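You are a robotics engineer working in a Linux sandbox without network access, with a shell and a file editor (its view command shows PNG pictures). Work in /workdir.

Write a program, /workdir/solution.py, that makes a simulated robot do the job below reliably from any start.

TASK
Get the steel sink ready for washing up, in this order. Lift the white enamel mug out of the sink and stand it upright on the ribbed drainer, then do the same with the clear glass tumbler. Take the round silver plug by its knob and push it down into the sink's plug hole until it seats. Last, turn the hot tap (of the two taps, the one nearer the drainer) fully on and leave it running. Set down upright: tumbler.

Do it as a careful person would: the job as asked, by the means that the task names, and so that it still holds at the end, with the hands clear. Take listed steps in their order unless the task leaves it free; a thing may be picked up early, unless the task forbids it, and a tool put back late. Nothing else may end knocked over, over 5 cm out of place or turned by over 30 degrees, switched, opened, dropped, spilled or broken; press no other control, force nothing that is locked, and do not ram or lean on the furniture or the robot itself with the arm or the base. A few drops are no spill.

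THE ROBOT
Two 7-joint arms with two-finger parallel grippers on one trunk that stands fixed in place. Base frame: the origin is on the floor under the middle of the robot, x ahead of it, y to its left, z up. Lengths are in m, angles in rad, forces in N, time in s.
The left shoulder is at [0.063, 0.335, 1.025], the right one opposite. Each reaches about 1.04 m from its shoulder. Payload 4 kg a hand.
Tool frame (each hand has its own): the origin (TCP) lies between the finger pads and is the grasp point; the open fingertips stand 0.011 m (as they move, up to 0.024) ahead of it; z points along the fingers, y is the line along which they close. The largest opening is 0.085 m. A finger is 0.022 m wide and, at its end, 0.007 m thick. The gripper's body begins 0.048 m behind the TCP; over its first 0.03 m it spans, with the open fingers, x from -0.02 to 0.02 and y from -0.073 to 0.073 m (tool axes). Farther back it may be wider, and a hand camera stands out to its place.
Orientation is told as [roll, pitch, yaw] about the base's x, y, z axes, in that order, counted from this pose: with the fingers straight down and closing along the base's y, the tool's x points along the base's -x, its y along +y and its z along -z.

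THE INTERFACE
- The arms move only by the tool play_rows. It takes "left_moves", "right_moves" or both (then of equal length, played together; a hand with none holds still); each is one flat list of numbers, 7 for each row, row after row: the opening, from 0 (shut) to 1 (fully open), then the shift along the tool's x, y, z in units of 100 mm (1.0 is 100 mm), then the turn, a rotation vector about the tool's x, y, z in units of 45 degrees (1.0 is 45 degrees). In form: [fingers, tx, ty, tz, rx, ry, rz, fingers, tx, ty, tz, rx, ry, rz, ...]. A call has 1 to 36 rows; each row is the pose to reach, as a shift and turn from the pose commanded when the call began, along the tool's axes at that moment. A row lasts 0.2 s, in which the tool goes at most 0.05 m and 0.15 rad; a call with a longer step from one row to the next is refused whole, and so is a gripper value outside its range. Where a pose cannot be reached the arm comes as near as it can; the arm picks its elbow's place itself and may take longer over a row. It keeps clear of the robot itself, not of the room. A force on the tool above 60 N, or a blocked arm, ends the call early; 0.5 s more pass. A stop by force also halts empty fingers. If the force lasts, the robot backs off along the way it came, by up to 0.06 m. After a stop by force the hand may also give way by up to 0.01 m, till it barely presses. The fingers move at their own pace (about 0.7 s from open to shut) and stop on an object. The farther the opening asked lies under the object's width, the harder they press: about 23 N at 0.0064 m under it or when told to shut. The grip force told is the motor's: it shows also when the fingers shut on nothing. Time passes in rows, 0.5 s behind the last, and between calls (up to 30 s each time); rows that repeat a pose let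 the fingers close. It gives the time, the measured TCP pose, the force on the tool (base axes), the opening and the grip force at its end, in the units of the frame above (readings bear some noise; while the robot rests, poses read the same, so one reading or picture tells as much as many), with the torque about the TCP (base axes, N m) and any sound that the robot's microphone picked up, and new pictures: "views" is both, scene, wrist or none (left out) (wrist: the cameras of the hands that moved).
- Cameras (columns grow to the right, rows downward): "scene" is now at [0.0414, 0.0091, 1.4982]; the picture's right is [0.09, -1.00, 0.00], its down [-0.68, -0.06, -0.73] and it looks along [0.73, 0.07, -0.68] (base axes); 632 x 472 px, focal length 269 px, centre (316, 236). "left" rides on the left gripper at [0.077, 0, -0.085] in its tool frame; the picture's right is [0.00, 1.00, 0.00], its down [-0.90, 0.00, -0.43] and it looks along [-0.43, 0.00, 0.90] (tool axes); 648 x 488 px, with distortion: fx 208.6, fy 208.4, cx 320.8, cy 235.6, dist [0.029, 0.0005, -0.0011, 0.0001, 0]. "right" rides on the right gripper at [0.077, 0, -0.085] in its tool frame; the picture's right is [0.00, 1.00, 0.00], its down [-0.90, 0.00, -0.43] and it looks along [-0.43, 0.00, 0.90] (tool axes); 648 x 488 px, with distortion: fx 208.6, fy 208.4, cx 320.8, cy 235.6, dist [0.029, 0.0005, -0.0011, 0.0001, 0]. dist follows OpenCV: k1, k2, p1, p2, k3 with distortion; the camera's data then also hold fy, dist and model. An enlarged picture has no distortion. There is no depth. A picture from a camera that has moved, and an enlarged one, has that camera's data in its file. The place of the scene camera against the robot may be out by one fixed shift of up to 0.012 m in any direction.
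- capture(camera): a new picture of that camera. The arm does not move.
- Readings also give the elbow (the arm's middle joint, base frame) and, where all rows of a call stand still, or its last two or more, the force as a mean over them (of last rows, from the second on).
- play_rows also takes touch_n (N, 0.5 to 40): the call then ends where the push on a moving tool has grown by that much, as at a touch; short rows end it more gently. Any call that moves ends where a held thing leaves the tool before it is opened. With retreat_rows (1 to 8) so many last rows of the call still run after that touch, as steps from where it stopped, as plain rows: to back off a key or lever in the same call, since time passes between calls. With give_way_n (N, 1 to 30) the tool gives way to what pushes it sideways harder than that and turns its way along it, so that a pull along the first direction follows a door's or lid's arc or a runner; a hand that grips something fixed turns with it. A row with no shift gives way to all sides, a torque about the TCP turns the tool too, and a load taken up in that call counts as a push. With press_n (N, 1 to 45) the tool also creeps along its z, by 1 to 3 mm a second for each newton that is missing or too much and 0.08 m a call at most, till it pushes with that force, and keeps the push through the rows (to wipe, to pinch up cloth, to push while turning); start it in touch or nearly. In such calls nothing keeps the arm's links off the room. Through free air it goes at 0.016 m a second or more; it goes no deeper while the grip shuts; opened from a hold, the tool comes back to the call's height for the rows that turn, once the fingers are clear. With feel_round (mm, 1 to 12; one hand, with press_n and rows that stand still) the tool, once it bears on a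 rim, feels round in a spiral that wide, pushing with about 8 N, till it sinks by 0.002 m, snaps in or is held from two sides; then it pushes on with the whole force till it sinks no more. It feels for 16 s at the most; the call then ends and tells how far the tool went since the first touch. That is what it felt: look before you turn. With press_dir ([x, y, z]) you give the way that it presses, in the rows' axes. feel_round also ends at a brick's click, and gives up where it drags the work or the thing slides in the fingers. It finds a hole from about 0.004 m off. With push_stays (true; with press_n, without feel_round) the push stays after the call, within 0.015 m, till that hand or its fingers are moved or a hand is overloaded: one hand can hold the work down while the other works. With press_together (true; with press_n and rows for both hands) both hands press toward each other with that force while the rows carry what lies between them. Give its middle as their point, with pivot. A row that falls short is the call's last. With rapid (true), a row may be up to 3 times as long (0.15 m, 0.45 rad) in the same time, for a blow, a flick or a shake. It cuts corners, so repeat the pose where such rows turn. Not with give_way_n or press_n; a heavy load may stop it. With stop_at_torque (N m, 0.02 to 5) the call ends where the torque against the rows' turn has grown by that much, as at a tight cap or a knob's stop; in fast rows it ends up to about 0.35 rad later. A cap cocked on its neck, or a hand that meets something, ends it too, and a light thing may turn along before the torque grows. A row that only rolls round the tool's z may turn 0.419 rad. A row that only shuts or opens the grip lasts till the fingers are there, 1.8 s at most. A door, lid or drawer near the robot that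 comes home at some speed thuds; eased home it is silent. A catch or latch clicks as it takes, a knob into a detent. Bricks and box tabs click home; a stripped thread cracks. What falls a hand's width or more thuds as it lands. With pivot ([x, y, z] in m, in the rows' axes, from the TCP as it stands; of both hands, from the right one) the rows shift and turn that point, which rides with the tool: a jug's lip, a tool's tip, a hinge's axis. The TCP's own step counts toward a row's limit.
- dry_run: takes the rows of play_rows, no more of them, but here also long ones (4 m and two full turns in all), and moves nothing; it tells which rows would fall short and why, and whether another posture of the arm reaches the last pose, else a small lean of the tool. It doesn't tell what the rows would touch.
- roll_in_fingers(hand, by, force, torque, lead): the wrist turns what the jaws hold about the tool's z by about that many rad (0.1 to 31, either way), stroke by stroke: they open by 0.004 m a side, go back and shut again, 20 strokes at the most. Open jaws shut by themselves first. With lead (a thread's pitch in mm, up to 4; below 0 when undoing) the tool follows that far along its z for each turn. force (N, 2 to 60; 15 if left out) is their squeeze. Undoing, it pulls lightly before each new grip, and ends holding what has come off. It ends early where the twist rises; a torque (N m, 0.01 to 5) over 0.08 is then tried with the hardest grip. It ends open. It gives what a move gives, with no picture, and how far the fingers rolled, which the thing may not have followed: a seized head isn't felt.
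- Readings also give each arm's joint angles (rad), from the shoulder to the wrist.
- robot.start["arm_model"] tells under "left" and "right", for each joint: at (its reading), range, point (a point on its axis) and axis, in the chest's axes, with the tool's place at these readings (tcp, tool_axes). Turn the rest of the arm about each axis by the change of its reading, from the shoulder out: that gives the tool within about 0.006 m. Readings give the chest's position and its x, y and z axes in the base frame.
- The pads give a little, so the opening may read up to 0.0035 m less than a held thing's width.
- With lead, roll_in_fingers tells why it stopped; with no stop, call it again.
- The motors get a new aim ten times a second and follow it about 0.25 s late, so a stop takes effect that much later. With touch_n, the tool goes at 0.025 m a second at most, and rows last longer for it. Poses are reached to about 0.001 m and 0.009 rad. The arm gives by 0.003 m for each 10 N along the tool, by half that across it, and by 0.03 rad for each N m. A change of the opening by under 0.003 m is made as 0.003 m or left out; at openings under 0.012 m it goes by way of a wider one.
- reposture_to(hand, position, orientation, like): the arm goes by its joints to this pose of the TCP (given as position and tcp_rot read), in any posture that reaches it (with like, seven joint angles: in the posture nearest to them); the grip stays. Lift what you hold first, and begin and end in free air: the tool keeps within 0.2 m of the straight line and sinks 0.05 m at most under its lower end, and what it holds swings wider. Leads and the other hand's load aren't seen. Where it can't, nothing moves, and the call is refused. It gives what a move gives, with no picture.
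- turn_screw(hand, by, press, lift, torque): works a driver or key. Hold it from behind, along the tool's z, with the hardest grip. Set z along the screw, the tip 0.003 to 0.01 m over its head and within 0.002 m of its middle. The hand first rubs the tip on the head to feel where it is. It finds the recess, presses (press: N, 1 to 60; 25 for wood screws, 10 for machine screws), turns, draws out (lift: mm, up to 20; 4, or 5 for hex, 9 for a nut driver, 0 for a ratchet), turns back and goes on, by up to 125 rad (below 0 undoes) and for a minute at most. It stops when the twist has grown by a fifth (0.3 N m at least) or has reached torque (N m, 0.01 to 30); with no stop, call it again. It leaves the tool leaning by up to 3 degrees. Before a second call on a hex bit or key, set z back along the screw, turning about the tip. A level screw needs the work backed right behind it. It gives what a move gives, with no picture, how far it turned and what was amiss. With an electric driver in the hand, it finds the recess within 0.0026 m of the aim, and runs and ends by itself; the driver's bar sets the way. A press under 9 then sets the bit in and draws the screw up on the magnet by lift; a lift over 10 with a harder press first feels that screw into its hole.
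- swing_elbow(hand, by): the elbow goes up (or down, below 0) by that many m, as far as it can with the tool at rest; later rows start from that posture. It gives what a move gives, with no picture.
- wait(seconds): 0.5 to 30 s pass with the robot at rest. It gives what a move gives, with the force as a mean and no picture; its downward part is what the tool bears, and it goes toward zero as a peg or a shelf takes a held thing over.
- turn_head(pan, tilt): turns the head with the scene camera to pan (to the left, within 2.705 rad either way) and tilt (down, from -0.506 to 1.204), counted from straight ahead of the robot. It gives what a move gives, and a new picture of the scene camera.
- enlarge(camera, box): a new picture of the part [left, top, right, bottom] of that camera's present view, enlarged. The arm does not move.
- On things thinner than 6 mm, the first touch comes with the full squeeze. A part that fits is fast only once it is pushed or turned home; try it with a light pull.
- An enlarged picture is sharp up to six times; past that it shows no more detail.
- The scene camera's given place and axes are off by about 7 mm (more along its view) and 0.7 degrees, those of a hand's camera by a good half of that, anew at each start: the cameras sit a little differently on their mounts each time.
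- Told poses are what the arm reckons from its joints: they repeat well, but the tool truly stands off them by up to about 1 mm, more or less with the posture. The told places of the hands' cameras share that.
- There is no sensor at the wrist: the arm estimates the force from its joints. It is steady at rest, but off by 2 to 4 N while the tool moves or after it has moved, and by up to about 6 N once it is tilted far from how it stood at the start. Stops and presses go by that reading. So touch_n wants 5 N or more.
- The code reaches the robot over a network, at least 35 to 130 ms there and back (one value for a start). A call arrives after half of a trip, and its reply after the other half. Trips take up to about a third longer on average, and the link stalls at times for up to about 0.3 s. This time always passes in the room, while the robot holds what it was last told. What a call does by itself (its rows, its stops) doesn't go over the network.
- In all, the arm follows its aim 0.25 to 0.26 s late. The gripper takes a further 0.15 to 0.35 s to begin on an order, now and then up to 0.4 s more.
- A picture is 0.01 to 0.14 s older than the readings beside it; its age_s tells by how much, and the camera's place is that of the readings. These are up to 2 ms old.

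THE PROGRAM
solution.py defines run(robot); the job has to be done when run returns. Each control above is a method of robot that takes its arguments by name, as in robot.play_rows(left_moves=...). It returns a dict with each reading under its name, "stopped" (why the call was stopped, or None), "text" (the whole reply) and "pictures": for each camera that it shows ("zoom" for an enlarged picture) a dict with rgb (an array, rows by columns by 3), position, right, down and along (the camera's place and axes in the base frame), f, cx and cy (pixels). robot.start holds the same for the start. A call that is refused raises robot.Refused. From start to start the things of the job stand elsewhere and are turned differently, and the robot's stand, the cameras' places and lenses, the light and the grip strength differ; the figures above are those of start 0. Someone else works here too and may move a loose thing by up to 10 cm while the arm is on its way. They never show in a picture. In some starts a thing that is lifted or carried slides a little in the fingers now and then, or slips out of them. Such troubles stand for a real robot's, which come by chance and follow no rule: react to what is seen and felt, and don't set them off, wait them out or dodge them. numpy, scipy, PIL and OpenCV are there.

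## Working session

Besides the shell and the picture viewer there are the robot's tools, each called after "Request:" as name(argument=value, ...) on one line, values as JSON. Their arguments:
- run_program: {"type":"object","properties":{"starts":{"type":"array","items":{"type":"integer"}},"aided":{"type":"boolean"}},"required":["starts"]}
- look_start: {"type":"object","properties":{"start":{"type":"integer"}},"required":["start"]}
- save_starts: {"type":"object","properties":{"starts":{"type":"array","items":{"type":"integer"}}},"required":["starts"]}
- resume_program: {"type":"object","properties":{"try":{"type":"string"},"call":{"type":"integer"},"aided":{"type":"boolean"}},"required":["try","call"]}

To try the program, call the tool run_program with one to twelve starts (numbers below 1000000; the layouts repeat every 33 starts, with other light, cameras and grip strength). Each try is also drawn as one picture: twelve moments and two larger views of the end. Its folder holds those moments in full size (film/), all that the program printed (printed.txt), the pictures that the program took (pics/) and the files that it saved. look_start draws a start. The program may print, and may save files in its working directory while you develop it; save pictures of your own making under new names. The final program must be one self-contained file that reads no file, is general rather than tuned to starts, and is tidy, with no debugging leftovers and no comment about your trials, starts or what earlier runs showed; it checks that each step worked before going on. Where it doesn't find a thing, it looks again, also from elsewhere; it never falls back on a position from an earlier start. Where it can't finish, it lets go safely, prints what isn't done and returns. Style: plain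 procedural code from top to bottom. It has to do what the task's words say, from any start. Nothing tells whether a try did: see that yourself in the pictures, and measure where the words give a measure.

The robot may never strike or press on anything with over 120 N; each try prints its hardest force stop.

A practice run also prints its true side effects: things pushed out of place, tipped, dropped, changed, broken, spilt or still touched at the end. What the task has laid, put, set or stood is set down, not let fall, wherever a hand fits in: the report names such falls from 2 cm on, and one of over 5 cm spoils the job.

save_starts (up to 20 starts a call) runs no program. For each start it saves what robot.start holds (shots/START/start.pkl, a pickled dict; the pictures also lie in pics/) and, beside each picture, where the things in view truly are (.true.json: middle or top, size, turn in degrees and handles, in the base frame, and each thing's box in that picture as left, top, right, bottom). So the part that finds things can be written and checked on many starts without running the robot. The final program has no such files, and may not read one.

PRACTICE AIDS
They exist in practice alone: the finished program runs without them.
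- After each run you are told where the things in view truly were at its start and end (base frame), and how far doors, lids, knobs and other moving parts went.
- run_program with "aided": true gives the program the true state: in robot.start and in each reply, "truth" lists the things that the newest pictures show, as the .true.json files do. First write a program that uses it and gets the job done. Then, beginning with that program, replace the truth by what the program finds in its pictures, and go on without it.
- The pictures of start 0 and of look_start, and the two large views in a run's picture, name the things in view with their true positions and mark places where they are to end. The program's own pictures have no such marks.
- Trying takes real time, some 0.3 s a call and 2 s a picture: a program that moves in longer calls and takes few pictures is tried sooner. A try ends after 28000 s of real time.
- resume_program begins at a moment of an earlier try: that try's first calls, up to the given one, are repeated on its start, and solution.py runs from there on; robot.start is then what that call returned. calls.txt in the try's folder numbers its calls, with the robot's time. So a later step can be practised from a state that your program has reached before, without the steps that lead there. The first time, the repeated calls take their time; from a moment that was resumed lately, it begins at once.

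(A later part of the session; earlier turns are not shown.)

```bash
cd /workdir && cat runs/036_start295/log.txt | head -150; grep -c leant runs/036_*/log.txt
```

```text
  17 match_sink pic#None [ 0.6521 -0.2544  0.902 ] 1.1 0.008 arr(81,) -> (0.7223, [ 0.5876 -0.5463 -0.7909]) 
  29 camera_shift pic#14 [ 0.8231 -0.1584  1.0598] arr(3, 3) 0.0851 -> (0.4597, [-0.0018 -0.0013  0.0029]) 
  34 match_sink pic#18 [ 0.7655 -0.3422  0.902 ] 0.75 0.003 arr(33,) -> (0.5168, [ 0.5629 -0.537  -0.7909]) 
  use_hand right right q [0.58, 0.55, 0.3, 0.74, 0.38, 1.6, -1.07]
  use_hand right right q [0.36, 0.78, -0.09, 0.71, 0.22, 0.92, -0.22]
  use_hand right right q [0.38, 0.69, 0.11, 0.77, 0.26, 1.18, -0.62]
  47 locate pic#28 plug [ 0.8717 -0.0531  0.895 ] 0.03 -> (0.8164, [ 0.8722 -0.0548  0.895 ]) 
  47 fit_upturned_plug (pic#28) [ 0.8722 -0.0548  0.895 ] 0.015 -> (0.05019, [ 0.8922 -0.0498  0.895 ], 5.411) 
  47 is_look_alike pic#28 plug [ 0.8722 -0.0548  0.895 ] -> False 
  47 inspect plug [ 0.8717 -0.0531  0.895 ] -> True {foot=[ 0.8722 -0.0548  0.895 ] handle=None}
  use_hand right right q [0.25, 0.82, -0.12, 0.66, 0.12, 1.22, -0.08]
  use_hand right right q [-0.03, 0.36, 0.12, 1.36, 0.05, 1.3, -0.66]
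  use_hand right right q [-0.22, 0.09, 0.2, 1.72, 0.04, 1.2, -0.38]
  56 locate pic#35 mug [ 0.598  -0.4687  0.617 ] 0.03 -> (0.8267, [ 0.5987 -0.4704  0.617 ]) 
  56 is_look_alike pic#35 mug [ 0.5987 -0.4704  0.617 ] -> False 
  56 inspect mug [ 0.598  -0.4687  0.617 ] -> True {foot=[ 0.5987 -0.4704  0.617 ] handle=4.363}
  use_hand right right q [-0.1, 0.62, 0.12, 1.62, -0.08, 0.91, -0.55]
  59 locate pic#37 tumbler [ 0.298  -0.5515  0.617 ] 0.03 -> (0.9193, [ 0.298  -0.5539  0.617 ]) 
  59 is_look_alike pic#37 tumbler [ 0.298  -0.5539  0.617 ] -> False 
  59 inspect tumbler [ 0.298  -0.5515  0.617 ] -> True {foot=[ 0.298  -0.5539  0.617 ] handle=None}
Done: find the sink
  use_hand right right q [-0.48, 0.24, 0.17, 2.26, -0.07, 0.64, -0.09]
  61 locate pic#39 mug [ 0.5987 -0.4704  0.617 ] 0.03 -> (0.8265, [ 0.5987 -0.4702  0.617 ]) 
  61 is_look_alike pic#39 mug [ 0.5987 -0.4702  0.617 ] -> False 
  61 inspect mug [ 0.5987 -0.4704  0.617 ] -> True {foot=[ 0.5987 -0.4702  0.617 ] handle=4.363}
  61 plan_carry mug [ 0.5987 -0.4702  0.617 ] arr(43, 3) arr(43,) 0.6 -> {cost=0.7682 hand=right held=[-0.0262  0.041   0.0452] take=[ 0.6058 -0.4298  0.6693 -0.1745  0.525   0.    ] put=[ 0.8333 -0.2031  0.9473  0.3491  0.525   0.    ]} 
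  use_hand right right q [-0.1, 0.62, 0.12, 1.62, -0.1, 0.91, -0.53]
  66 locate pic#42 mug [ 0.5987 -0.4702  0.617 ] 0.02 -> (0.7506, [ 0.5978 -0.4702  0.617 ]) 
  68 feel_toward [ 0.6049 -0.4298  0.733  -0.1745  0.525   0.    ] 7 0.005 -> False at [ 0.6051 -0.4298  0.7324 -0.1746  0.527   0.002 ] F [ 1.   1.9 -0.5] w 0.0445 el 1.3031 q [ 0.2 -0.3 -0.2]
  68 locate pic#44 mug [ 0.5978 -0.4702  0.617 ] 0.02 -> (0.7839, [ 0.5978 -0.4702  0.617 ]) 
  71 feel_toward [ 0.6049 -0.4298  0.6693 -0.1745  0.525   0.    ] 7 0.005 -> False at [ 0.6054 -0.43    0.6702 -0.1746  0.519   0.004 ] F [2.1 2.3 1.8] w 0.0445 el 1.25 q [ 0.2 -0.4 -0.2]
  72 set_fingers 0 -> None at [ 0.6042 -0.4299  0.6724 -0.1696  0.516  -0.009 ] F [1.3 2.2 6. ] w 0.0112 el 1.252 q [ 0.2 -0.4 -0.2]
    carry 47 74 [0.6049, -0.4301, 0.7105] 0.0112 34.9
    carry 49 76 [0.6037, -0.4301, 0.7715] 0.0112 35.1
    carry 50 81 [0.7793, -0.2692, 1.0983] 0.0101 34.9
    carry 51 83 [0.8341, -0.203, 1.0475] 0.0101 34.8
    carry 52 90 [0.834, -0.2033, 0.9516] 0.0101 34.9
  90 feel_toward [ 0.8333 -0.2031  0.9323  0.3491  0.525   0.    ] 6 0.003 -> True at [ 0.834  -0.2033  0.9516  0.3496  0.525  -0.009 ] F [0.7 1.8 0.9] w 0.0101 el 1.2821 q [0.3 0.8 0.1]
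    carry 53 91 [0.8339, -0.2034, 0.9515] 0.0384 0.1
  91 set_fingers 0.038 -> None at [ 0.8339 -0.2034  0.9515  0.3456  0.533  -0.    ] F [1.3 1.4 0.5] w 0.0384 el 1.2831 q [0.3 0.8 0.1]
  93 feel_toward [ 0.834  -0.2033  0.9916  0.3496  0.525  -0.009 ] 20 0.005 -> False at [ 0.8339 -0.2034  0.9907  0.3486  0.516  -0.009 ] F [ 1.3  2.1 -0.4] w 0.0384 el 1.2879 q [0.3 1.  0.1]
  use_hand right right q [0.01, 0.88, -0.38, 0.65, 0.24, 1.12, 0.12]
  99 set_fingers 0.085 -> None at [ 0.7605 -0.2343  1.1151 -0.2656  0.447   0.002 ] F [1.8 2.  1.3] w 0.0851 el 1.341 q [ 0.3  1.3 -0.5]
  99 locate pic#58 mug [ 0.8482 -0.2418  0.895 ] 0.03 -> (0.8738, [ 0.8429 -0.2358  0.895 ]) 
  99 is_look_alike pic#58 mug [ 0.8429 -0.2358  0.895 ] -> False 
  99 inspect mug [ 0.8482 -0.2418  0.895 ] -> True {foot=[ 0.8429 -0.2358  0.895 ] handle=1.257}
Done: stand the mug on the drainer
  use_hand right right q [0.18, 0.72, -0.13, 0.69, 0.31, 1.35, -0.53]
  104 locate pic#61 tumbler [ 0.298  -0.5539  0.617 ] 0.03 -> (0.9202, [ 0.2985 -0.5539  0.617 ]) 
  104 is_look_alike pic#61 tumbler [ 0.2985 -0.5539  0.617 ] -> False 
  104 inspect tumbler [ 0.298  -0.5539  0.617 ] -> True {foot=[ 0.2985 -0.5539  0.617 ] handle=None}
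  104 plan_carry tumbler [ 0.2985 -0.5539  0.617 ] arr(29, 3) arr(29,) 0.6 -> {cost=0.8981 hand=right held=[-0.0128  0.037   0.0558] take=[ 0.3355 -0.5539  0.6743 -1.5708  0.225   0.    ] put=[ 0.7111 -0.0995  0.9523  0.6981  0.225   0.    ]} 
  use_hand right right q [-0.61, 0.25, 0.02, 2.25, -0.01, 0.64, -0.16]
  107 locate pic#63 tumbler [ 0.2985 -0.5539  0.617 ] 0.02 -> (0.661, [ 0.2983 -0.5551  0.617 ]) 
  109 feel_toward [ 0.3353 -0.5551  0.745  -1.5708  0.225   0.    ] 7 0.005 -> False at [ 0.3347 -0.555   0.7448 -1.5736  0.229  -0.002 ] F [ 1.2  1.4 -0.2] w 0.0448 el 1.3499 q [-0.2  0.1 -0.9]
  109 locate pic#65 tumbler [ 0.2983 -0.5551  0.617 ] 0.02 -> (0.694, [ 0.2964 -0.5546  0.617 ]) 
  112 feel_toward [ 0.3334 -0.5546  0.6743 -1.5708  0.225   0.    ] 7 0.005 -> False at [ 0.3345 -0.5544  0.6738 -1.5736  0.229   0.    ] F [0.5 2.3 0.6] w 0.0448 el 1.286 q [-0.2 -0.1 -0.9]
  114 set_fingers 0 -> None at [ 0.3338 -0.5548  0.6753 -1.5706  0.222  -0.007 ] F [0.1 1.1 3.7] w 0.0081 el 1.288 q [-0.2 -0.1 -0.9]
    carry 68 116 [0.3337, -0.5547, 0.7139] 0.0076 35.3
    carry 70 118 [0.3341, -0.555, 0.7758] 0.0076 34.3
    carry 71 122 [0.5123, -0.3674, 0.9368] 0.0076 34.9
    carry 72 125 [0.6927, -0.1847, 1.0988] 0.0076 35.1
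    carry 73 127 [0.7107, -0.099, 1.0536] 0.0076 34.9
    carry 74 134 [0.711, -0.0993, 0.9542] 0.0076 34.7
  134 feel_toward [ 0.7111 -0.0995  0.9373  0.6981  0.225   0.    ] 6 0.003 -> True at [ 0.711  -0.0993  0.9542  0.6966  0.228  -0.007 ] F [ 0.8  1.6 -1.3] w 0.0076 el 1.3031 q [0.1 1.2 0.3]
    carry 75 136 [0.711, -0.0994, 0.9543] 0.0381 0.1
  136 set_fingers 0.038 -> None at [ 0.711  -0.0994  0.9543  0.6966  0.225   0.    ] F [ 0.3  2.2 -0.1] w 0.0381 el 1.301 q [0.1 1.2 0.3]
  138 feel_toward [ 0.711  -0.0993  0.9942  0.6966  0.228  -0.007 ] 20 0.005 -> False at [ 0.7106 -0.0998  0.9944  0.6966  0.225   0.    ] F [1.2 1.2 0.5] w 0.0381 el 1.3048 q [0.1 1.3 0.3]
  use_hand right right q [0.26, 0.85, -0.17, 0.56, 0.06, 1.52, 0.34]
  143 set_fingers 0.085 -> None at [ 0.6874 -0.1409  1.1323  0.2546  0.304  -0.004 ] F [0.9 1.6 0.6] w 0.0851 el 1.358 q [ 0.1  1.5 -0.1]
  143 locate pic#80 tumbler [ 0.7347 -0.1278  0.895 ] 0.03 -> (0.91, [ 0.7301 -0.1242  0.895 ]) 
  143 is_look_alike pic#80 tumbler [ 0.7301 -0.1242  0.895 ] -> False 
  143 inspect tumbler [ 0.7347 -0.1278  0.895 ] -> True {foot=[ 0.7301 -0.1242  0.895 ] handle=None}
Done: stand the tumbler on the drainer
  use_hand right right q [0.28, 0.66, -0.06, 0.69, 0.06, 1.49, -0.06]
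  149 locate pic#84 plug hole [ 0.5629 -0.537   0.617 ] 0.04 -> (0.9752, [ 0.5653 -0.5332  0.617 ]) 
  use_hand right right q [-0.22, 0.73, 0.18, 1.76, -0.2, 0.67, -0.29]
  151 locate pic#86 plug hole [ 0.5653 -0.5332  0.617 ] 0.012 -> (0.9108, [ 0.5656 -0.5342  0.617 ]) 
  use_hand right right q [-0.24, 0.94, 0.13, 1.76, -0.24, 0.45, -0.26]
  159 locate pic#91 plug [ 0.8722 -0.0548  0.895 ] 0.03 -> (0.7996, [ 0.872  -0.0553  0.895 ]) 
  159 fit_upturned_plug (pic#91) [ 0.872  -0.0553  0.895 ] 0.015 -> (0.05067, [ 0.889  -0.0483  0.895 ], 5.061) 
  159 is_look_alike pic#91 plug [ 0.872  -0.0553  0.895 ] -> False 
  159 inspect plug [ 0.8722 -0.0548  0.895 ] -> True {foot=[ 0.872  -0.0553  0.895 ] handle=None}
  159 knob_is_up  -> True 
  use_hand right right q [0.27, 0.82, -0.06, 0.66, 0.07, 1.21, -0.05]
  161 locate pic#94 mug [ 0.8429 -0.2358  0.895 ] 0.03 -> (0.8759, [ 0.8429 -0.2356  0.895 ]) 
  161 is_look_alike pic#94 mug [ 0.8429 -0.2356  0.895 ] -> False 
  161 inspect mug [ 0.8429 -0.2358  0.895 ] -> True {foot=[ 0.8429 -0.2356  0.895 ] handle=1.222}
  use_hand right right q [0.28, 0.69, 0.12, 0.74, 0.12, 1.3, -0.48]
  163 locate pic#96 tumbler [ 0.7301 -0.1242  0.895 ] 0.03 -> (0.8969, [ 0.7311 -0.1254  0.895 ]) 
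  163 is_look_alike pic#96 tumbler [ 0.7311 -0.1254  0.895 ] -> False 
  163 inspect tumbler [ 0.7301 -0.1242  0.895 ] -> True {foot=[ 0.7311 -0.1254  0.895 ] handle=None}
  163 plan_carry plug [ 0.872  -0.0553  0.895 ] [[ 0.5656 -0.5342  0.617 ]] [0.] 0.3 -> None 
  163 plan_carry plug [ 0.872  -0.0553  0.895 ] arr(8, 3) [0.0095 0.0018 0.0085 0.0126 0.0119 0.0059 0.0109 0.011 ] 1.05 -> {cost=1.373 hand=right held=[-0.0195  0.      0.0304] take=[ 0.8634 -0.0522  0.9299 -0.3491  0.825   0.    ] put=[ 0.6258 -0.3991  0.6519  0.3491  0.825   0.    ]} 
  use_hand right right q [0.28, 0.65, -0.05, 0.7, 0.05, 1.49, -0.06]
  168 locate pic#100 plug [ 0.872  -0.0553  0.895 ] 0.02 -> (0.85, [ 0.8739 -0.0541  0.895 ]) 
  172 feel_toward [ 0.8653 -0.051   0.958  -0.3491  0.825   0.    ] 7 0.005 -> False at [ 0.8659 -0.051   0.9572 -0.3496  0.824  -0.002 ] F [1.1 2.1 0.5] w 0.0445 el 1.2018 q [ 0.3  0.9 -1. ]
  172 locate pic#102 plug [ 0.8739 -0.0541  0.895 ] 0.02 -> (0.8869, [ 0.8739 -0.0541  0.895 ]) 
  174 feel_toward [ 0.8653 -0.051   0.9299 -0.3491  0.825   0.    ] 7 0.005 -> False at [ 0.865  -0.0511  0.9298 -0.3496  0.833   0.    ] F [1.1 3.9 0.9] w 0.0445 el 1.1959 q [ 0.4  0.9 -1.1]
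  175 set_fingers 0 -> None at [ 0.865  -0.0509  0.9301 -0.3496  0.833   0.    ] F [0.8 3.2 1. ] w 0.0207 el 1.1961 q [ 0.4  0.9 -1.1]
    carry 105 177 [0.865, -0.0514, 0.971] 0.0207 34.9
    carry 106 179 [0.8651, -0.0514, 1.0285] 0.0207 34.6
  ! call 107 ['stopped in row 13 (right hand): the force on the tool passed its limit at 65 N (the readings are from after the stop); the commanded pose is now the measured one']
    carry 107 182 [0.7992, -0.1852, 0.9799] 0.0207 35.4
Trouble: stopped in row 13 (right hand): the force on the tool passed its limit at 65 N (the readings are from after the stop); the commanded pose is now the measured one.
    carry 108 185 [0.8007, -0.1938, 1.0401] 0.0207 34.5
  185 feel_toward [ 0.7992 -0.1852  1.0399 -0.0976  0.923   0.122 ] 20 0.005 -> False at [ 0.8007 -0.1938  1.0401 -0.1136  0.937   0.133 ] F [1.2 1.9 0.8] w 0.0207 el 1.3759 q [ 0.6  0.2 -0.8]
    carry 109 188 [0.8507, 0.0151, 1.0993] 0.0207 35.0
    carry 110 190 [0.85, 0.0142, 1.0289] 0.0204 34.6
    carry 111 197 [0.8508, 0.0133, 0.9289] 0.0204 34.9
  197 feel_toward [ 0.8504  0.0141  0.9139 -0.0976  0.923   0.    ] 6 0.003 -> True at [ 0.8508  0.0133  0.9289 -0.0996  0.923   0.    ] F [2.  1.8 2. ] w 0.0204 el 1.2278 q [ 0.6  0.6 -1.2]
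    carry 112 199 [0.8498, 0.0137, 0.9289] 0.0381 0.0
  199 set_fingers 0.038 -> None at [ 0.8498  0.0137  0.9289 -0.0996  0.923   0.    ] F [2.6 1.9 1.4] w 0.0381 el 1.2291 q [ 0.6  0.6 -1.2]
  201 feel_toward [ 0.8508  0.0133  0.9689 -0.0996  0.923   0.    ] 20 0.005 -> False at [ 0.8512  0.0137  0.9692 -0.0996  0.923   0.002 ] F [ 1.3  2.8 -0.2] w 0.0381 el 1.245 q [ 0.6  0.6 -1.1]
  use_hand right right q [0.66, 0.97, 0.22, 0.76, 0.55, 0.75, -0.98]
  207 set_fingers 0.085 -> None at [ 0.7457 -0.0238  1.061   0.2566  0.45    0.    ] F [2.5 1.2 1.2] w 0.0851 el 1.312 q [ 0.3  1.2 -0.3]
  207 locate pic#118 plug [0.8622 0.0125 0.895 ] 0.03 -> (0.8738, [0.8591 0.0127 0.895 ]) 
  207 fit_upturned_plug (pic#118) [0.8591 0.0127 0.895 ] 0.015 -> (0.01429, [0.8691 0.0087 0.895 ], 0.6981) 
  207 is_look_alike pic#118 plug [0.8591 0.0127 0.895 ] -> False 
  207 inspect plug [0.8622 0.0125 0.895 ] -> True {foot=[0.8591 0.0127 0.895 ] handle=None}
  207 knob_is_up  -> True 
  use_hand right right q [0.39, 0.82, -0.2, 0.68, 0.26, 1.22, -0.28]
  210 locate pic#121 mug [ 0.8429 -0.2356  0.895 ] 0.03 -> (0.5445, [ 0.8573 -0.2686  0.895 ]) 
  210 inspect mug [ 0.8429 -0.2356  0.895 ] -> False {foot=[ 0.8429 -0.2356  0.895 ] handle=1.222}
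  use_hand right right q [0.22, 0.71, -0.04, 0.71, 0.25, 1.34, -0.52]
  use_hand right right q [0.32, 0.78, -0.2, 0.71, 0.31, 0.93, -0.26]
  use_hand right right q [0.34, 0.69, 0.01, 0.77, 0.35, 1.18, -0.65]
  219 locate pic#129 mug [ 0.8585 -0.2715  0.895 ] 0.03 -> (0.8638, [ 0.8568 -0.2732  0.895 ]) 
  219 is_look_alike pic#129 mug [ 0.8568 -0.2732  0.895 ] -> False 
  219 inspect mug [ 0.8585 -0.2715  0.895 ] -> True {foot=[ 0.8568 -0.2732  0.895 ] handle=1.606}
  use_hand right right q [0.16, 0.73, -0.05, 0.66, 0.23, 1.35, -0.46]
  221 locate pic#131 tumbler [ 0.7311 -0.1254  0.895 ] 0.03 -> (0.3929, [ 0.7554 -0.1408  0.895 ]) 
  221 inspect tumbler [ 0.7311 -0.1254  0.895 ] -> False {foot=[ 0.7311 -0.1254  0.895 ] handle=None}
  use_hand right right q [0.23, 0.66, -0.21, 0.7, 0.17, 1.49, -0.11]
  use_hand right right q [0.34, 0.78, -0.15, 0.71, 0.26, 0.92, -0.23]
  use_hand right right q [0.35, 0.69, 0.03, 0.78, 0.34, 1.18, -0.65]
  use_hand right right q [0.64, 0.79, 0.14, 0.69, 0.47, 1.18, -0.91]
  231 locate pic#140 tumbler [ 0.7253 -0.2079  0.895 ] 0.03 -> (0.8529, [ 0.7251 -0.2091  0.895 ]) 
  231 is_look_alike pic#140 tumbler [ 0.7251 -0.2091  0.895 ] -> False 
  231 inspect tumbler [ 0.7253 -0.2079  0.895 ] -> True {foot=[ 0.7251 -0.2091  0.895 ] handle=None}
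  231 plan_carry plug [0.8591 0.0127 0.895 ] [[ 0.5656 -0.5342  0.617 ]] [0.] 0.3 -> None 
  231 plan_carry plug [0.8591 0.0127 0.895 ] arr(9, 3) arr(9,) 1.05 -> {cost=0.9506 hand=right held=[-0.018   0.      0.0313] take=[0.8514 0.0099 0.9302 0.3491 0.75   0.    ] put=[ 0.5627 -0.4621  0.6522  0.3491  0.75    0.    ]} 
  use_hand right right q [0.28, 0.61, -0.02, 0.77, 0.17, 1.49, -0.55]
  237 locate pic#144 plug [0.8591 0.0127 0.895 ] 0.02 -> (0.8721, [0.8598 0.0127 0.895 ]) 
  241 feel_toward [0.8521 0.0099 0.958  0.3491 0.75   0.    ] 7 0.005 -> False at [0.8528 0.01   0.9584 0.3416 0.75   0.007 ] F [ 1.4  1.4 -0.6] w 0.0445 el 1.261 q [ 0.3  0.6 -0.2]
  241 locate pic#146 plug [0.8598 0.0127 0.895 ] 0.02 -> (0.8072, [0.8598 0.0129 0.895 ]) 
  243 feel_toward [0.8521 0.0101 0.9302 0.3491 0.75   0.    ] 7 0.005 -> False at [ 0.8519  0.0098  0.9299  0.3486  0.757  -0.    ] F [1.8 1.4 0.7] w 0.0445 el 1.2551 q [ 0.3  0.5 -0.2]
  245 set_fingers 0 -> None at [ 0.8516  0.0096  0.9307  0.3486  0.757  -0.002 ] F [2.2 1.3 1. ] w 0.0207 el 1.2551 q [ 0.3  0.5 -0.2]
    carry 149 247 [0.8523, 0.0092, 0.9701] 0.0207 34.1
    carry 150 249 [0.8513, 0.0106, 1.0304] 0.0207 34.6
runs/036_start221/log.txt:0
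runs/036_start222/log.txt:0
runs/036_start223/log.txt:0
runs/036_start224/log.txt:0
runs/036_start225/log.txt:0
runs/036_start226/log.txt:0
runs/036_start227/log.txt:0
runs/036_start228/log.txt:0
runs/036_start230/log.txt:0
runs/036_start231/log.txt:0
runs/036_start232/log.txt:0
runs/036_start295/log.txt:0
```

```bash
cd /workdir && cat src/4_move.py src/6_task.py
```

```text
# ---------------------------------------------------------------- moving

def reading(job, what):
    return np.array(job.readings[f"{job.hand}_{what}"])


def present_pose(job):
    """The working hand's pose; its yaw is counted on through the twist of forearm and wrist."""
    model = job.robot.start["arm_model"][job.hand]
    twist = -np.sign(np.dot(model["axis"][6], model["tool_axes"][2])) * reading(job, "joint angles")[[4, 6]].sum()
    position = reading(job, "position")
    axes = Rotation.from_euler("xyz", reading(job, "tcp_rot")).as_matrix() @ np.diag([-1.0, 1.0, -1.0])
    return pose_of(position, axes, arm_bearing(job.hand, position) + twist)


def play(job, poses, **options):
    """Play one row for each pose with the working hand. Returns why the call was stopped, or None."""
    start = present_pose(job)
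    axes = tool_axes(start)
    poses = np.array(poses)
    shifts = (poses[:, :3] - start[:3]) @ axes / 0.1
    turns = Rotation.from_matrix(axes.T @ tool_axes(poses)).as_rotvec() / (np.pi / 4)
    fingers = np.full((len(poses), 1), job.opening[job.hand] / FULL_OPENING)
    options[f"{job.hand}_moves"] = np.hstack([fingers, shifts, turns]).ravel().tolist()
    job.readings = job.robot.play_rows(**options)
    return job.readings["stopped"]


def raise_elbow(job):
    """Swing the elbow back up if it has sagged. Returns how far it rose, and whether it is now clear of the sink."""
    top, before = posture(job.hand, present_pose(job)[None])[1][0, 2], reading(job, "elbow")[2]
    if before < top - 0.018:
        job.readings = job.robot.swing_elbow(hand=job.hand, by=float(top - before))
    after = reading(job, "elbow")[2]
    return after - before, after > min(top - 0.07, WORKTOP_Z + 0.22)


def move(job, goal, step=0.04):
    """Go straight to a pose at no more than step a row, in parts that start and stop softly.
    The elbow sags as the hand leans, so each part leans it only a little."""
    for _ in range(20):
        start = present_pose(job)
        change = np.abs(goal - start)
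        rows = max(np.linalg.norm(change[:3]) / step, change[3:].sum() / (3.4 * step))
        leaning = change[4] + change[3] * max(abs(start[4]), abs(goal[4]))
        parts = int(max(rows / 33, leaning / 0.45)) + 1
        end, count = start + (goal - start) / parts, int(rows / parts) + 3
        speeds = np.minimum(np.minimum(np.arange(count), np.arange(count)[::-1]) + 1, 3)
        stopped = play(job, start + np.outer(np.cumsum(speeds) / speeds.sum(), end - start))
        if stopped:
            break
        risen, clear = raise_elbow(job)
        arrived = np.linalg.norm(reading(job, "position") - end[:3]) < 0.015
        if not clear or not (arrived or risen > 0.02):
            break
        if arrived and parts == 1:
            return
    job.missed[job.hand].append(goal)
    raise RuntimeError(stopped or "the arm cannot follow the way to its pose")


def feel_toward(job, goal, force, step=0.004):
    """Go slowly toward a pose until the hand meets that force. Returns whether it did."""
    start = present_pose(job)
    count = int(np.clip(np.linalg.norm(goal[:3] - start[:3]) / step + 1, 2, 36))
    return play(job, np.linspace(start, goal, count + 1)[1:], touch_n=force) is not None


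def set_fingers(job, opening):
    job.opening[job.hand] = opening
    play(job, [present_pose(job)])


def travel(job, goal):
    """Go to a pose by a clear route, with whatever the hand holds."""
    balls = hand_balls(max(job.opening[job.hand], float(reading(job, "grip_width"))))
    if job.load:
        balls = np.vstack([balls, job.load.balls])
    route = find_route(job, present_pose(job), goal, balls, job.load and job.load.name)
    if route is None:
        raise RuntimeError("there is no clear way for the hand")
    for pose in route:
        move(job, pose, 0.025 if job.load else 0.04)


def rest_pose(hand):
    return np.array([0.15, 0.68 * SIDE[hand], 1.22, 1.3 * SIDE[hand], 0.2, 0])


def ready_pose(hand):
    return np.array([0.42, 0.42 * SIDE[hand], 1.2, 0.25 * SIDE[hand], 0.1, 0])


def clear_the_view(job):
    """Swing both hands out to the sides, turning their cameras outward."""
    for hand in SIDE:
        job.hand = hand
        start, ready = present_pose(job), ready_pose(hand)
        ready[3] += (start[3] - arm_bearing(hand, start)) / 2
        ready[4] = 0
        move(job, ready)
        move(job, rest_pose(hand))
    job.hand = None


def put_hand_away(job):
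    if job.hand:
        travel(job, ready_pose(job.hand))
        move(job, rest_pose(job.hand))
        job.hand = None


def unwind(job):
    """Out in free air, bring the arm into the posture in which none of its joints is twisted."""
    travel(job, ready_pose(job.hand) + [0.13, 0, 0, 0, 0.6, 0])
    plain = [0.0, 0.0, 0.0, 1.6, 0.0, 0.9, 0.0]
    for _ in range(4):
        if np.abs(reading(job, "joint angles") - plain).max() < 0.7:
            return
        with suppress(job.robot.Refused):
            job.readings = job.robot.reposture_to(hand=job.hand, position=reading(job, "position").tolist(),
                                                  orientation=reading(job, "tcp_rot").tolist(), like=plain)


def use_hand(job, hand):
    """Make that hand the working one, with neither upper arm nor forearm rolled over; the other rests aside."""
    if hand != job.hand:
        put_hand_away(job)
        job.hand = hand
        move(job, ready_pose(hand))
    upper_arm_roll, forearm_roll = np.abs(reading(job, "joint angles")[[2, 4]])
    if upper_arm_roll > 1.2 or forearm_roll > 2:
        unwind(job)
    if hand not in job.camera_shifts:
        true_up_camera(job)


# ---------------------------------------------------------------- taking and setting down

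def holding(job):
    """Whether the fingers are stopped by something as wide as what they should hold."""
    return job.load.widths[0] < reading(job, "grip_width") < job.load.widths[1]


def feel_down_to(job, pose):
    """Feel the way down to a pose; nothing should be met before it."""
    feel_toward(job, pose, 7, 0.005)
    if reading(job, "position")[2] > pose[2] + 0.005:
        job.missed[job.hand].append(pose)
        raise RuntimeError("the hand met something on its way down")


def pinch(job, name, plan):
    """Come down on a thing in steps, checking at each that it is still there, and shut the fingers on it."""
    thing, pose = job.things[name], plan.take
    use_hand(job, plan.hand)
    job.opening[job.hand] = PINCH_OPENING
    travel(job, raised(pose, HOVER))
    for next_height in (thing.foot[2] + HEIGHT[name] + 0.036 - pose[2], 0):
        picture = hand_picture(job, thing.foot + [0, 0, HEIGHT[name]], 0.075)
        score, foot = locate(picture, name, thing.foot, 0.02)
        if score < 0.45 or level_distance(foot, thing.foot) > 0.008:
            raise RuntimeError(f"the {name} is no longer where it was")
        pose, thing.foot = shifted(pose, foot - thing.foot), foot
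        feel_down_to(job, raised(pose, next_height))
    set_fingers(job, 0)
    job.load = SimpleNamespace(name=name, foot=plan.held, balls=load_balls(name, thing, pose),
                               widths=(0.009, 0.026) if name == "plug" else (0.0012, 0.026))
    if not holding(job):
        job.load = None
        raise RuntimeError(f"the fingers missed the {name}")


def load_balls(name, thing, pose):
    """Balls in the tool's frame that cover a thing as it is taken at that pose."""
    middle = thing.foot + [0, 0, HEIGHT[name] / 2]
    balls = [(middle, np.hypot(RADIUS[name], HEIGHT[name] / 2) - 0.005)]
    if thing.handle is not None:
        balls.append((middle + 0.055 * bearing(thing.handle), 0.025))
    return np.array([[*((point - pose[:3]) @ tool_axes(pose)), radius] for point, radius in balls])


def carried_over(job, pose):
    """The pose straight over this one at which the load is carried; the plug stays low where nothing stands near."""
    near = [name for name, thing in job.things.items() if np.linalg.norm(thing.foot - pose[:3]) < 0.28]
    return raised(pose, 0.04 if {job.load.name, *near} == {"plug"} else HOVER)


def lift(job):
    """Lift the load straight up, making sure early on that it is still held, a vessel still deep in the fingers."""
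    name, start = job.load.name, present_pose(job)
    move(job, raised(start, 0.04), 0.01)
    if not holding(job):
        raise RuntimeError(f"the {name} slipped out of the fingers")
    if name != "plug":
        foot = load_foot(job)
        picture = hand_picture(job, foot + [0, 0, HEIGHT[name]], 0.07)
        sag = max(np.arange(0, 0.045, 0.004),
                  key=lambda by: circle_scores(picture, name, foot - [0, 0, by], 0.015, 0.001).max())
        if sag > 0.022:
            raise RuntimeError(f"the {name} has slid far down in the fingers")
    move(job, carried_over(job, start), 0.02)


def load_foot(job):
    pose = present_pose(job)
    return pose[:3] + tool_axes(pose) @ job.load.foot


def lower_onto(job, pose):
    """Lower the load until it bears on what is under it, which it should at about that pose."""
    last = np.inf
    for _ in range(6):
        touched = feel_toward(job, raised(pose, -0.015), 6, 0.003)
        height = reading(job, "position")[2]
        if not holding(job):
            raise RuntimeError(f"the {job.load.name} slipped out of the fingers")
        if height > pose[2] + 0.06:
            job.missed[job.hand].append(pose)
            raise RuntimeError(f"the {job.load.name} met something on its way down")
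        if not touched or height < pose[2] + 0.006 or height > last - 0.0015:
            return
        last = height


def let_go(job):
    """Open the fingers and draw the hand straight up off what it has set down."""
    pose = present_pose(job)
    set_fingers(job, job.load.widths[1] + 0.012)
    note_load_left(job)
    feel_toward(job, raised(pose, 0.04), 20, 0.005)
    move(job, raised(pose, HOVER), 0.02)


def note_load_left(job):
    """Note the load as standing under the place where the hand last had it."""
    foot = load_foot(job)
    foot[2] = BOWL_Z if depth_inside(BOWL, to_sink(job.sink, foot)) > 0 else DRAINER_Z
    job.things[job.load.name] = SimpleNamespace(foot=foot, handle=None)
    job.load = None


def set_down(job, pose, push=0):
    """Bring the load down at about that pose, push it down with that force, and let go."""
    travel(job, carried_over(job, pose))
    lower_onto(job, pose)
    if push and not feel_toward(job, raised(present_pose(job), -0.05), push, 0.002):
        raise RuntimeError(f"the {job.load.name} gave no resistance")
    let_go(job)


def carry(job, name, plan, push=0):
    pinch(job, name, plan)
    lift(job)
    set_down(job, plan.put, push)


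def slide(job, name, ways, way_costs):
    """Draw a thing over the steel by the best of the ways that leave it room."""
    foot = job.things[name].foot
    plan = plan_carry(job, name, foot, foot[None], np.zeros(1), STEEPEST_PINCH)
    if plan is None:
        raise RuntimeError(f"no hand can take the {name} from where it is")
    room = np.min([room_around(job, foot + part * ways + [0, 0, 0.07], name) for part in (0.5, 1)], axis=0)
    costs = end_strain(job, plan.hand, plan.take + np.pad(ways, ((0, 0), (0, 3))), name) - 100 * room + way_costs
    if np.isinf(costs.min()):
        raise RuntimeError(f"there is no room to draw the {name} along")
    pinch(job, name, plan)
    feel_toward(job, shifted(present_pose(job), ways[np.argmin(costs)] + [0, 0, 0.002]), 12, 0.005)
    let_go(job)


def neighbours(job, name, within):
    return [other for other, thing in job.things.items()
            if other != name and np.linalg.norm(thing.foot - job.things[name].foot) < within]


def ease(job, name):
    """For a thing that no hand can carry off: draw away a vessel that stands in the hand's way on the drainer,
    or else draw the thing itself toward the front of the bowl."""
    foot, crowding = job.things[name].foot, neighbours(job, name, 0.19)
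    ways = np.vstack([length * bearing(np.radians(np.arange(0, 360, 15.0))) for length in (0.04, 0.08)])
    if name == "plug" and crowding:
        under_hand = foot - 0.06 * bearing(np.arctan2(foot[1], foot[0]))
        vessel = min(crowding, key=lambda other: level_distance(job.things[other].foot, under_hand))
        ends = job.things[vessel].foot + ways
        well_inside = depth_inside(DRAINER, to_sink(job.sink, ends)) > 0.06
        slide(job, vessel, ways, np.where(well_inside, -20 * level_distance(ends, under_hand), np.inf))
    else:
        slide(job, name, ways, 10 * level_distance(to_sink(job.sink, foot + ways), [-0.1, 0.05]))


def turn_plug_over(job, spot, rise):
    """Take a plug that has fallen on its knob across its disc, and set it down to settle the right way up."""
    job.things.pop("plug", None)
    spots = np.vstack([free_spots(job, "plug", (-0.09, 0.0, 0.09), (-0.1, 0.1), BOWL_Z)[0],
                       free_spots(job, "plug", (-0.15, -0.05, 0.05), (0.42, 0.52, 0.62, 0.72), DRAINER_Z)[0]])
    plan = plan_turn_over(job, spot, rise, spots)
    if plan is None:
        raise RuntimeError("no hand can take the upturned plug from where it lies")
    use_hand(job, plan.hand)
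    job.opening[job.hand] = FULL_OPENING
    travel(job, raised(plan.take, HOVER))
    feel_down_to(job, plan.take)
    set_fingers(job, 0)
    job.load = SimpleNamespace(name="plug", foot=plan.held, balls=[[*plan.held, 0.034]], widths=(0.015, 0.073))
    lift(job)
    set_down(job, plan.put)


def free_spots(job, name, xs, ys, z):
    """Those spots of a grid on the sink that leave room to the other things, and a cost for being near them."""
    spots = from_sink(job.sink, grid(xs, ys, [z]))
    gaps = np.ones(len(spots))
    for other, thing in job.things.items():
        if other != name:
            gaps = np.minimum(gaps, np.linalg.norm(spots - thing.foot, axis=1))
    return spots[gaps > 0.135], 6 * np.maximum(0.19 - gaps[gaps > 0.135], 0)


def bring(job, name, spots, costs, steepest, push=0):
    """Carry a thing to one of the spots and return True; or, where no one arm does that well,
    only to a place from which the rest is easier, and return False."""
    for other in neighbours(job, name, 0.25):
        seek(job, other)
    foot = job.things[name].foot
    direct = plan_carry(job, name, foot, spots, costs, steepest)
    if direct is None or direct.cost > 1.3:
        stops = np.vstack([free_spots(job, name, (-0.13, -0.05), (-0.13, -0.04, 0.06, 0.15), BOWL_Z)[0],
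                           free_spots(job, name, (-0.19, -0.1), (0.39, 0.47), DRAINER_Z)[0]])
        onward = [plan_carry(job, name, stop, spots, costs, steepest) for stop in stops]
        staged = plan_carry(job, name, foot, stops, np.array([plan.cost if plan else np.inf for plan in onward]),
                            STEEPEST_PINCH if name == "plug" else STEEPEST_LIFT)
        if staged and (direct is None or staged.cost < direct.cost):
            carry(job, name, staged)
            return False
    if direct is None:
        ease(job, name)
        return False
    carry(job, name, direct, push)
    return True


def back_off(job):
    """After a mishap: get the hand clear, and set down whatever it still holds."""
    if job.hand is None:
        return
    if job.load and not holding(job):
        note_load_left(job)
    if job.load is None:
        set_fingers(job, max(job.opening[job.hand], PINCH_OPENING))
    pose = present_pose(job)
    if clearance(job, job.hand, pose[None], hand_balls(PINCH_OPENING), job.load and job.load.name)[0] < 0.02:
        feel_toward(job, raised(pose, 0.06), 20, 0.005)
    if job.load:
        spots = np.vstack([free_spots(job, job.load.name, (-0.13, -0.03), (-0.14, 0.0, 0.14), BOWL_Z)[0],
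                           free_spots(job, job.load.name, (-0.18, -0.08), (0.4, 0.5, 0.6), DRAINER_Z)[0]])
        spot_of, yaws = grid(range(len(spots)), pose[3] + np.radians(np.arange(0, 360, 20))).T
        puts = make_poses(job.hand, spots[spot_of.astype(int)], yaws, pose[4], job.load.foot)
        costs = (end_strain(job, job.hand, puts, job.load.name) + level_distance(puts, pose)
                 + 0.3 * np.abs(puts[:, 3] - pose[3]))
        set_down(job, puts[np.argmin(costs)])


# ---------------------------------------------------------------- the steps of the job

def stand_on_drainer(job, name):
    """One go at a vessel. Returns whether it is then seen standing on the drainer."""
    find(job, name)
    if not on_drainer(job, name):
        spots, costs = free_spots(job, name, np.arange(-0.17, 0.12, 0.04), np.arange(0.41, 0.74, 0.04), DRAINER_Z)
        costs += 2 * np.maximum(0.13 - depth_inside(DRAINER, to_sink(job.sink, spots)), 0)
        if name == "mug":
            # The corner that both arms reach is kept for the tumbler.
            costs += 3 * np.maximum(0.17 - level_distance(to_sink(job.sink, spots), [-0.17, 0.41]), 0)
        bring(job, name, spots, costs, STEEPEST_LIFT)
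        find(job, name)
    return on_drainer(job, name)


def keep_on_drainer(job):
    return stand_on_drainer(job, "mug") and stand_on_drainer(job, "tumbler")


def measure(job, name, near):
    """The middle of the plug or of its hole as seen from close by, where the camera is truest."""
    score, middle = locate(look_from(job, near + [0, 0, 0.145], near, 0.055), name, near, 0.012)
    if score < 0.6:
        raise RuntimeError(f"the {name} does not show from close by")
    return middle


def find_plug_hole(job):
    near = from_sink(job.sink, [0, 0, BOWL_Z])
    for offset in ([0, 0, 0.25], [-0.06, 0.05, 0.28], [-0.06, -0.05, 0.33]):
        score, hole = locate(look_from(job, near + offset, near, 0.08), "plug hole", near, 0.04)
        if score > 0.7:
            return measure(job, "plug hole", hole)
    raise RuntimeError("the plug hole is not to be seen")


def seat_plug(job):
    """One go at the plug. Returns whether it was pushed down and is then seen in the middle of the hole."""
    if job.hole is None:
        job.hole = find_plug_hole(job)
    if not seek(job, "plug"):
        turn_plug_over(job, *find_upturned_plug(job))
        return False
    if not knob_is_up(job):
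        turn_plug_over(job, job.things["plug"].foot, job.sink[2])
        return False
    if not bring(job, "plug", job.hole[None], np.zeros(1), STEEPEST_PUSH, push=40):
        return False
    find(job, "plug")
    return np.linalg.norm(measure(job, "plug", job.things["plug"].foot) - job.hole) < 0.004


def look_at_tap(job, facing):
    """Look at the hot tap from the front: the middle of its spokes and their bearing."""
    near = from_sink(job.sink, [TAP_X, TAP_Y, SPOKE_Z])
    for offset in ([-0.09, 0, 0.04], [-0.13, 0, 0.07], [-0.12, 0.03, 0.09]):
        travel(job, np.append(near + turn_z(job.sink[2]) @ offset, facing))
        picture = hand_picture(job, near, 0.06)
        hub = find_cap(picture, near, 0.05)
        if hub is not None:
            hub[2] = SPOKE_Z
            return hub, spoke_bearing(picture, hub)
    raise RuntimeError("the hot tap is not to be seen")


def open_hot_tap(job):
    """One go at the tap: the shut fingertips push its front spoke anticlockwise up to the stop.
    Returns whether the stop was felt and the head is seen to have made its quarter turn."""
    facing = np.array([job.sink[2], 1.15, 0])
    at_tap = np.append(from_sink(job.sink, [TAP_X, TAP_Y, SPOKE_Z]), facing)
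    use_hand(job, min(SIDE, key=lambda hand: posture(hand, at_tap[None])[2][0]))
    job.opening[job.hand] = 0
    hub, spokes = look_at_tap(job, facing)
    if job.tap_shut is None:
        job.tap_shut = job.sink[2] + np.pi + wrap(4 * (spokes - job.sink[2])) / 4
    ahead, left = bearing(job.sink[2]), bearing(job.sink[2] + np.pi / 2)

    def turned():
        return (spokes - job.tap_shut + 0.04) % (np.pi / 2) - 0.04

    def behind_spoke(angle, gap):
        spoke = job.tap_shut + angle
        corner = hub + (0.025 + 0.007 * angle) * bearing(spoke) - gap * bearing(spoke + np.pi / 2)
        return np.append(corner + 0.007 * left - 0.024 * tool_axes(at_tap)[:, 2], facing)

    for force in (15, 25, 40):
        entry = behind_spoke(turned(), 0.011)
        move(job, shifted(entry, -0.04 * ahead), 0.02)
        feel_toward(job, entry, 8)
        play(job, [entry] + [behind_spoke(angle, 0.004) for angle in np.arange(turned(), 1.4, 0.06)])
        at_stop = feel_toward(job, shifted(present_pose(job), 0.03 * ahead), force, 0.002)
        move(job, shifted(present_pose(job), -0.06 * ahead), 0.015)
        hub, spokes = look_at_tap(job, facing)
        if at_stop and turned() > 1.44:
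            return True
    return False


def look_round(job):
    """Find the sink and the things on it."""
    if job.sink is None:
        clear_the_view(job)
        find_sink(job)
    survey(job, DRAINER, ["plug"])
    survey(job, BOWL, ["mug", "tumbler"])
    return True


def attempt(job, step, *arguments):
    """Run a step once. A mishap is told and counts as a failure."""
    try:
        return step(job, *arguments)
    except (RuntimeError, job.robot.Refused) as trouble:
        print(f"Trouble: {trouble}.")
        return False


def keep_trying(job, step, *arguments):
    """Repeat a step until it is seen to have worked, backing off after each go that has not."""
    for _ in range(10):
        if job.load is None and attempt(job, step, *arguments):
            return True
        attempt(job, back_off)
    return False


def put_down_where_it_is(job):
    """Lower a load for which there is no way onto whatever is under it, and let go."""
    for _ in range(4):
        if feel_toward(job, raised(present_pose(job), -0.14), 6):
            break
    let_go(job)


def withdraw(job):
    put_hand_away(job)
    return True


def run(robot):
    job = SimpleNamespace(robot=robot, readings=robot.start, hand=None, load=None,
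                          opening=dict.fromkeys(SIDE, FULL_OPENING), missed={hand: [] for hand in SIDE},
                          mounts={hand: camera_mount(robot.start, hand) for hand in SIDE}, camera_shifts={},
                          sink=None, hole=None, tap_shut=None, things={})
    steps = [("find the sink", look_round),
             ("stand the mug on the drainer", stand_on_drainer, "mug"),
             ("stand the tumbler on the drainer", stand_on_drainer, "tumbler"),
             ("seat the plug", seat_plug),
             ("see that mug and tumbler still stand on the drainer", keep_on_drainer),
             ("turn the hot tap fully on", open_hot_tap)]
    for number, (title, *step) in enumerate(steps):
        if not keep_trying(job, *step):
            print("Not done:", "; ".join(left[0] for left in steps[number:]))
            break
        print("Done:", title)
    if job.load:
        attempt(job, put_down_where_it_is)
    keep_trying(job, withdraw)
```

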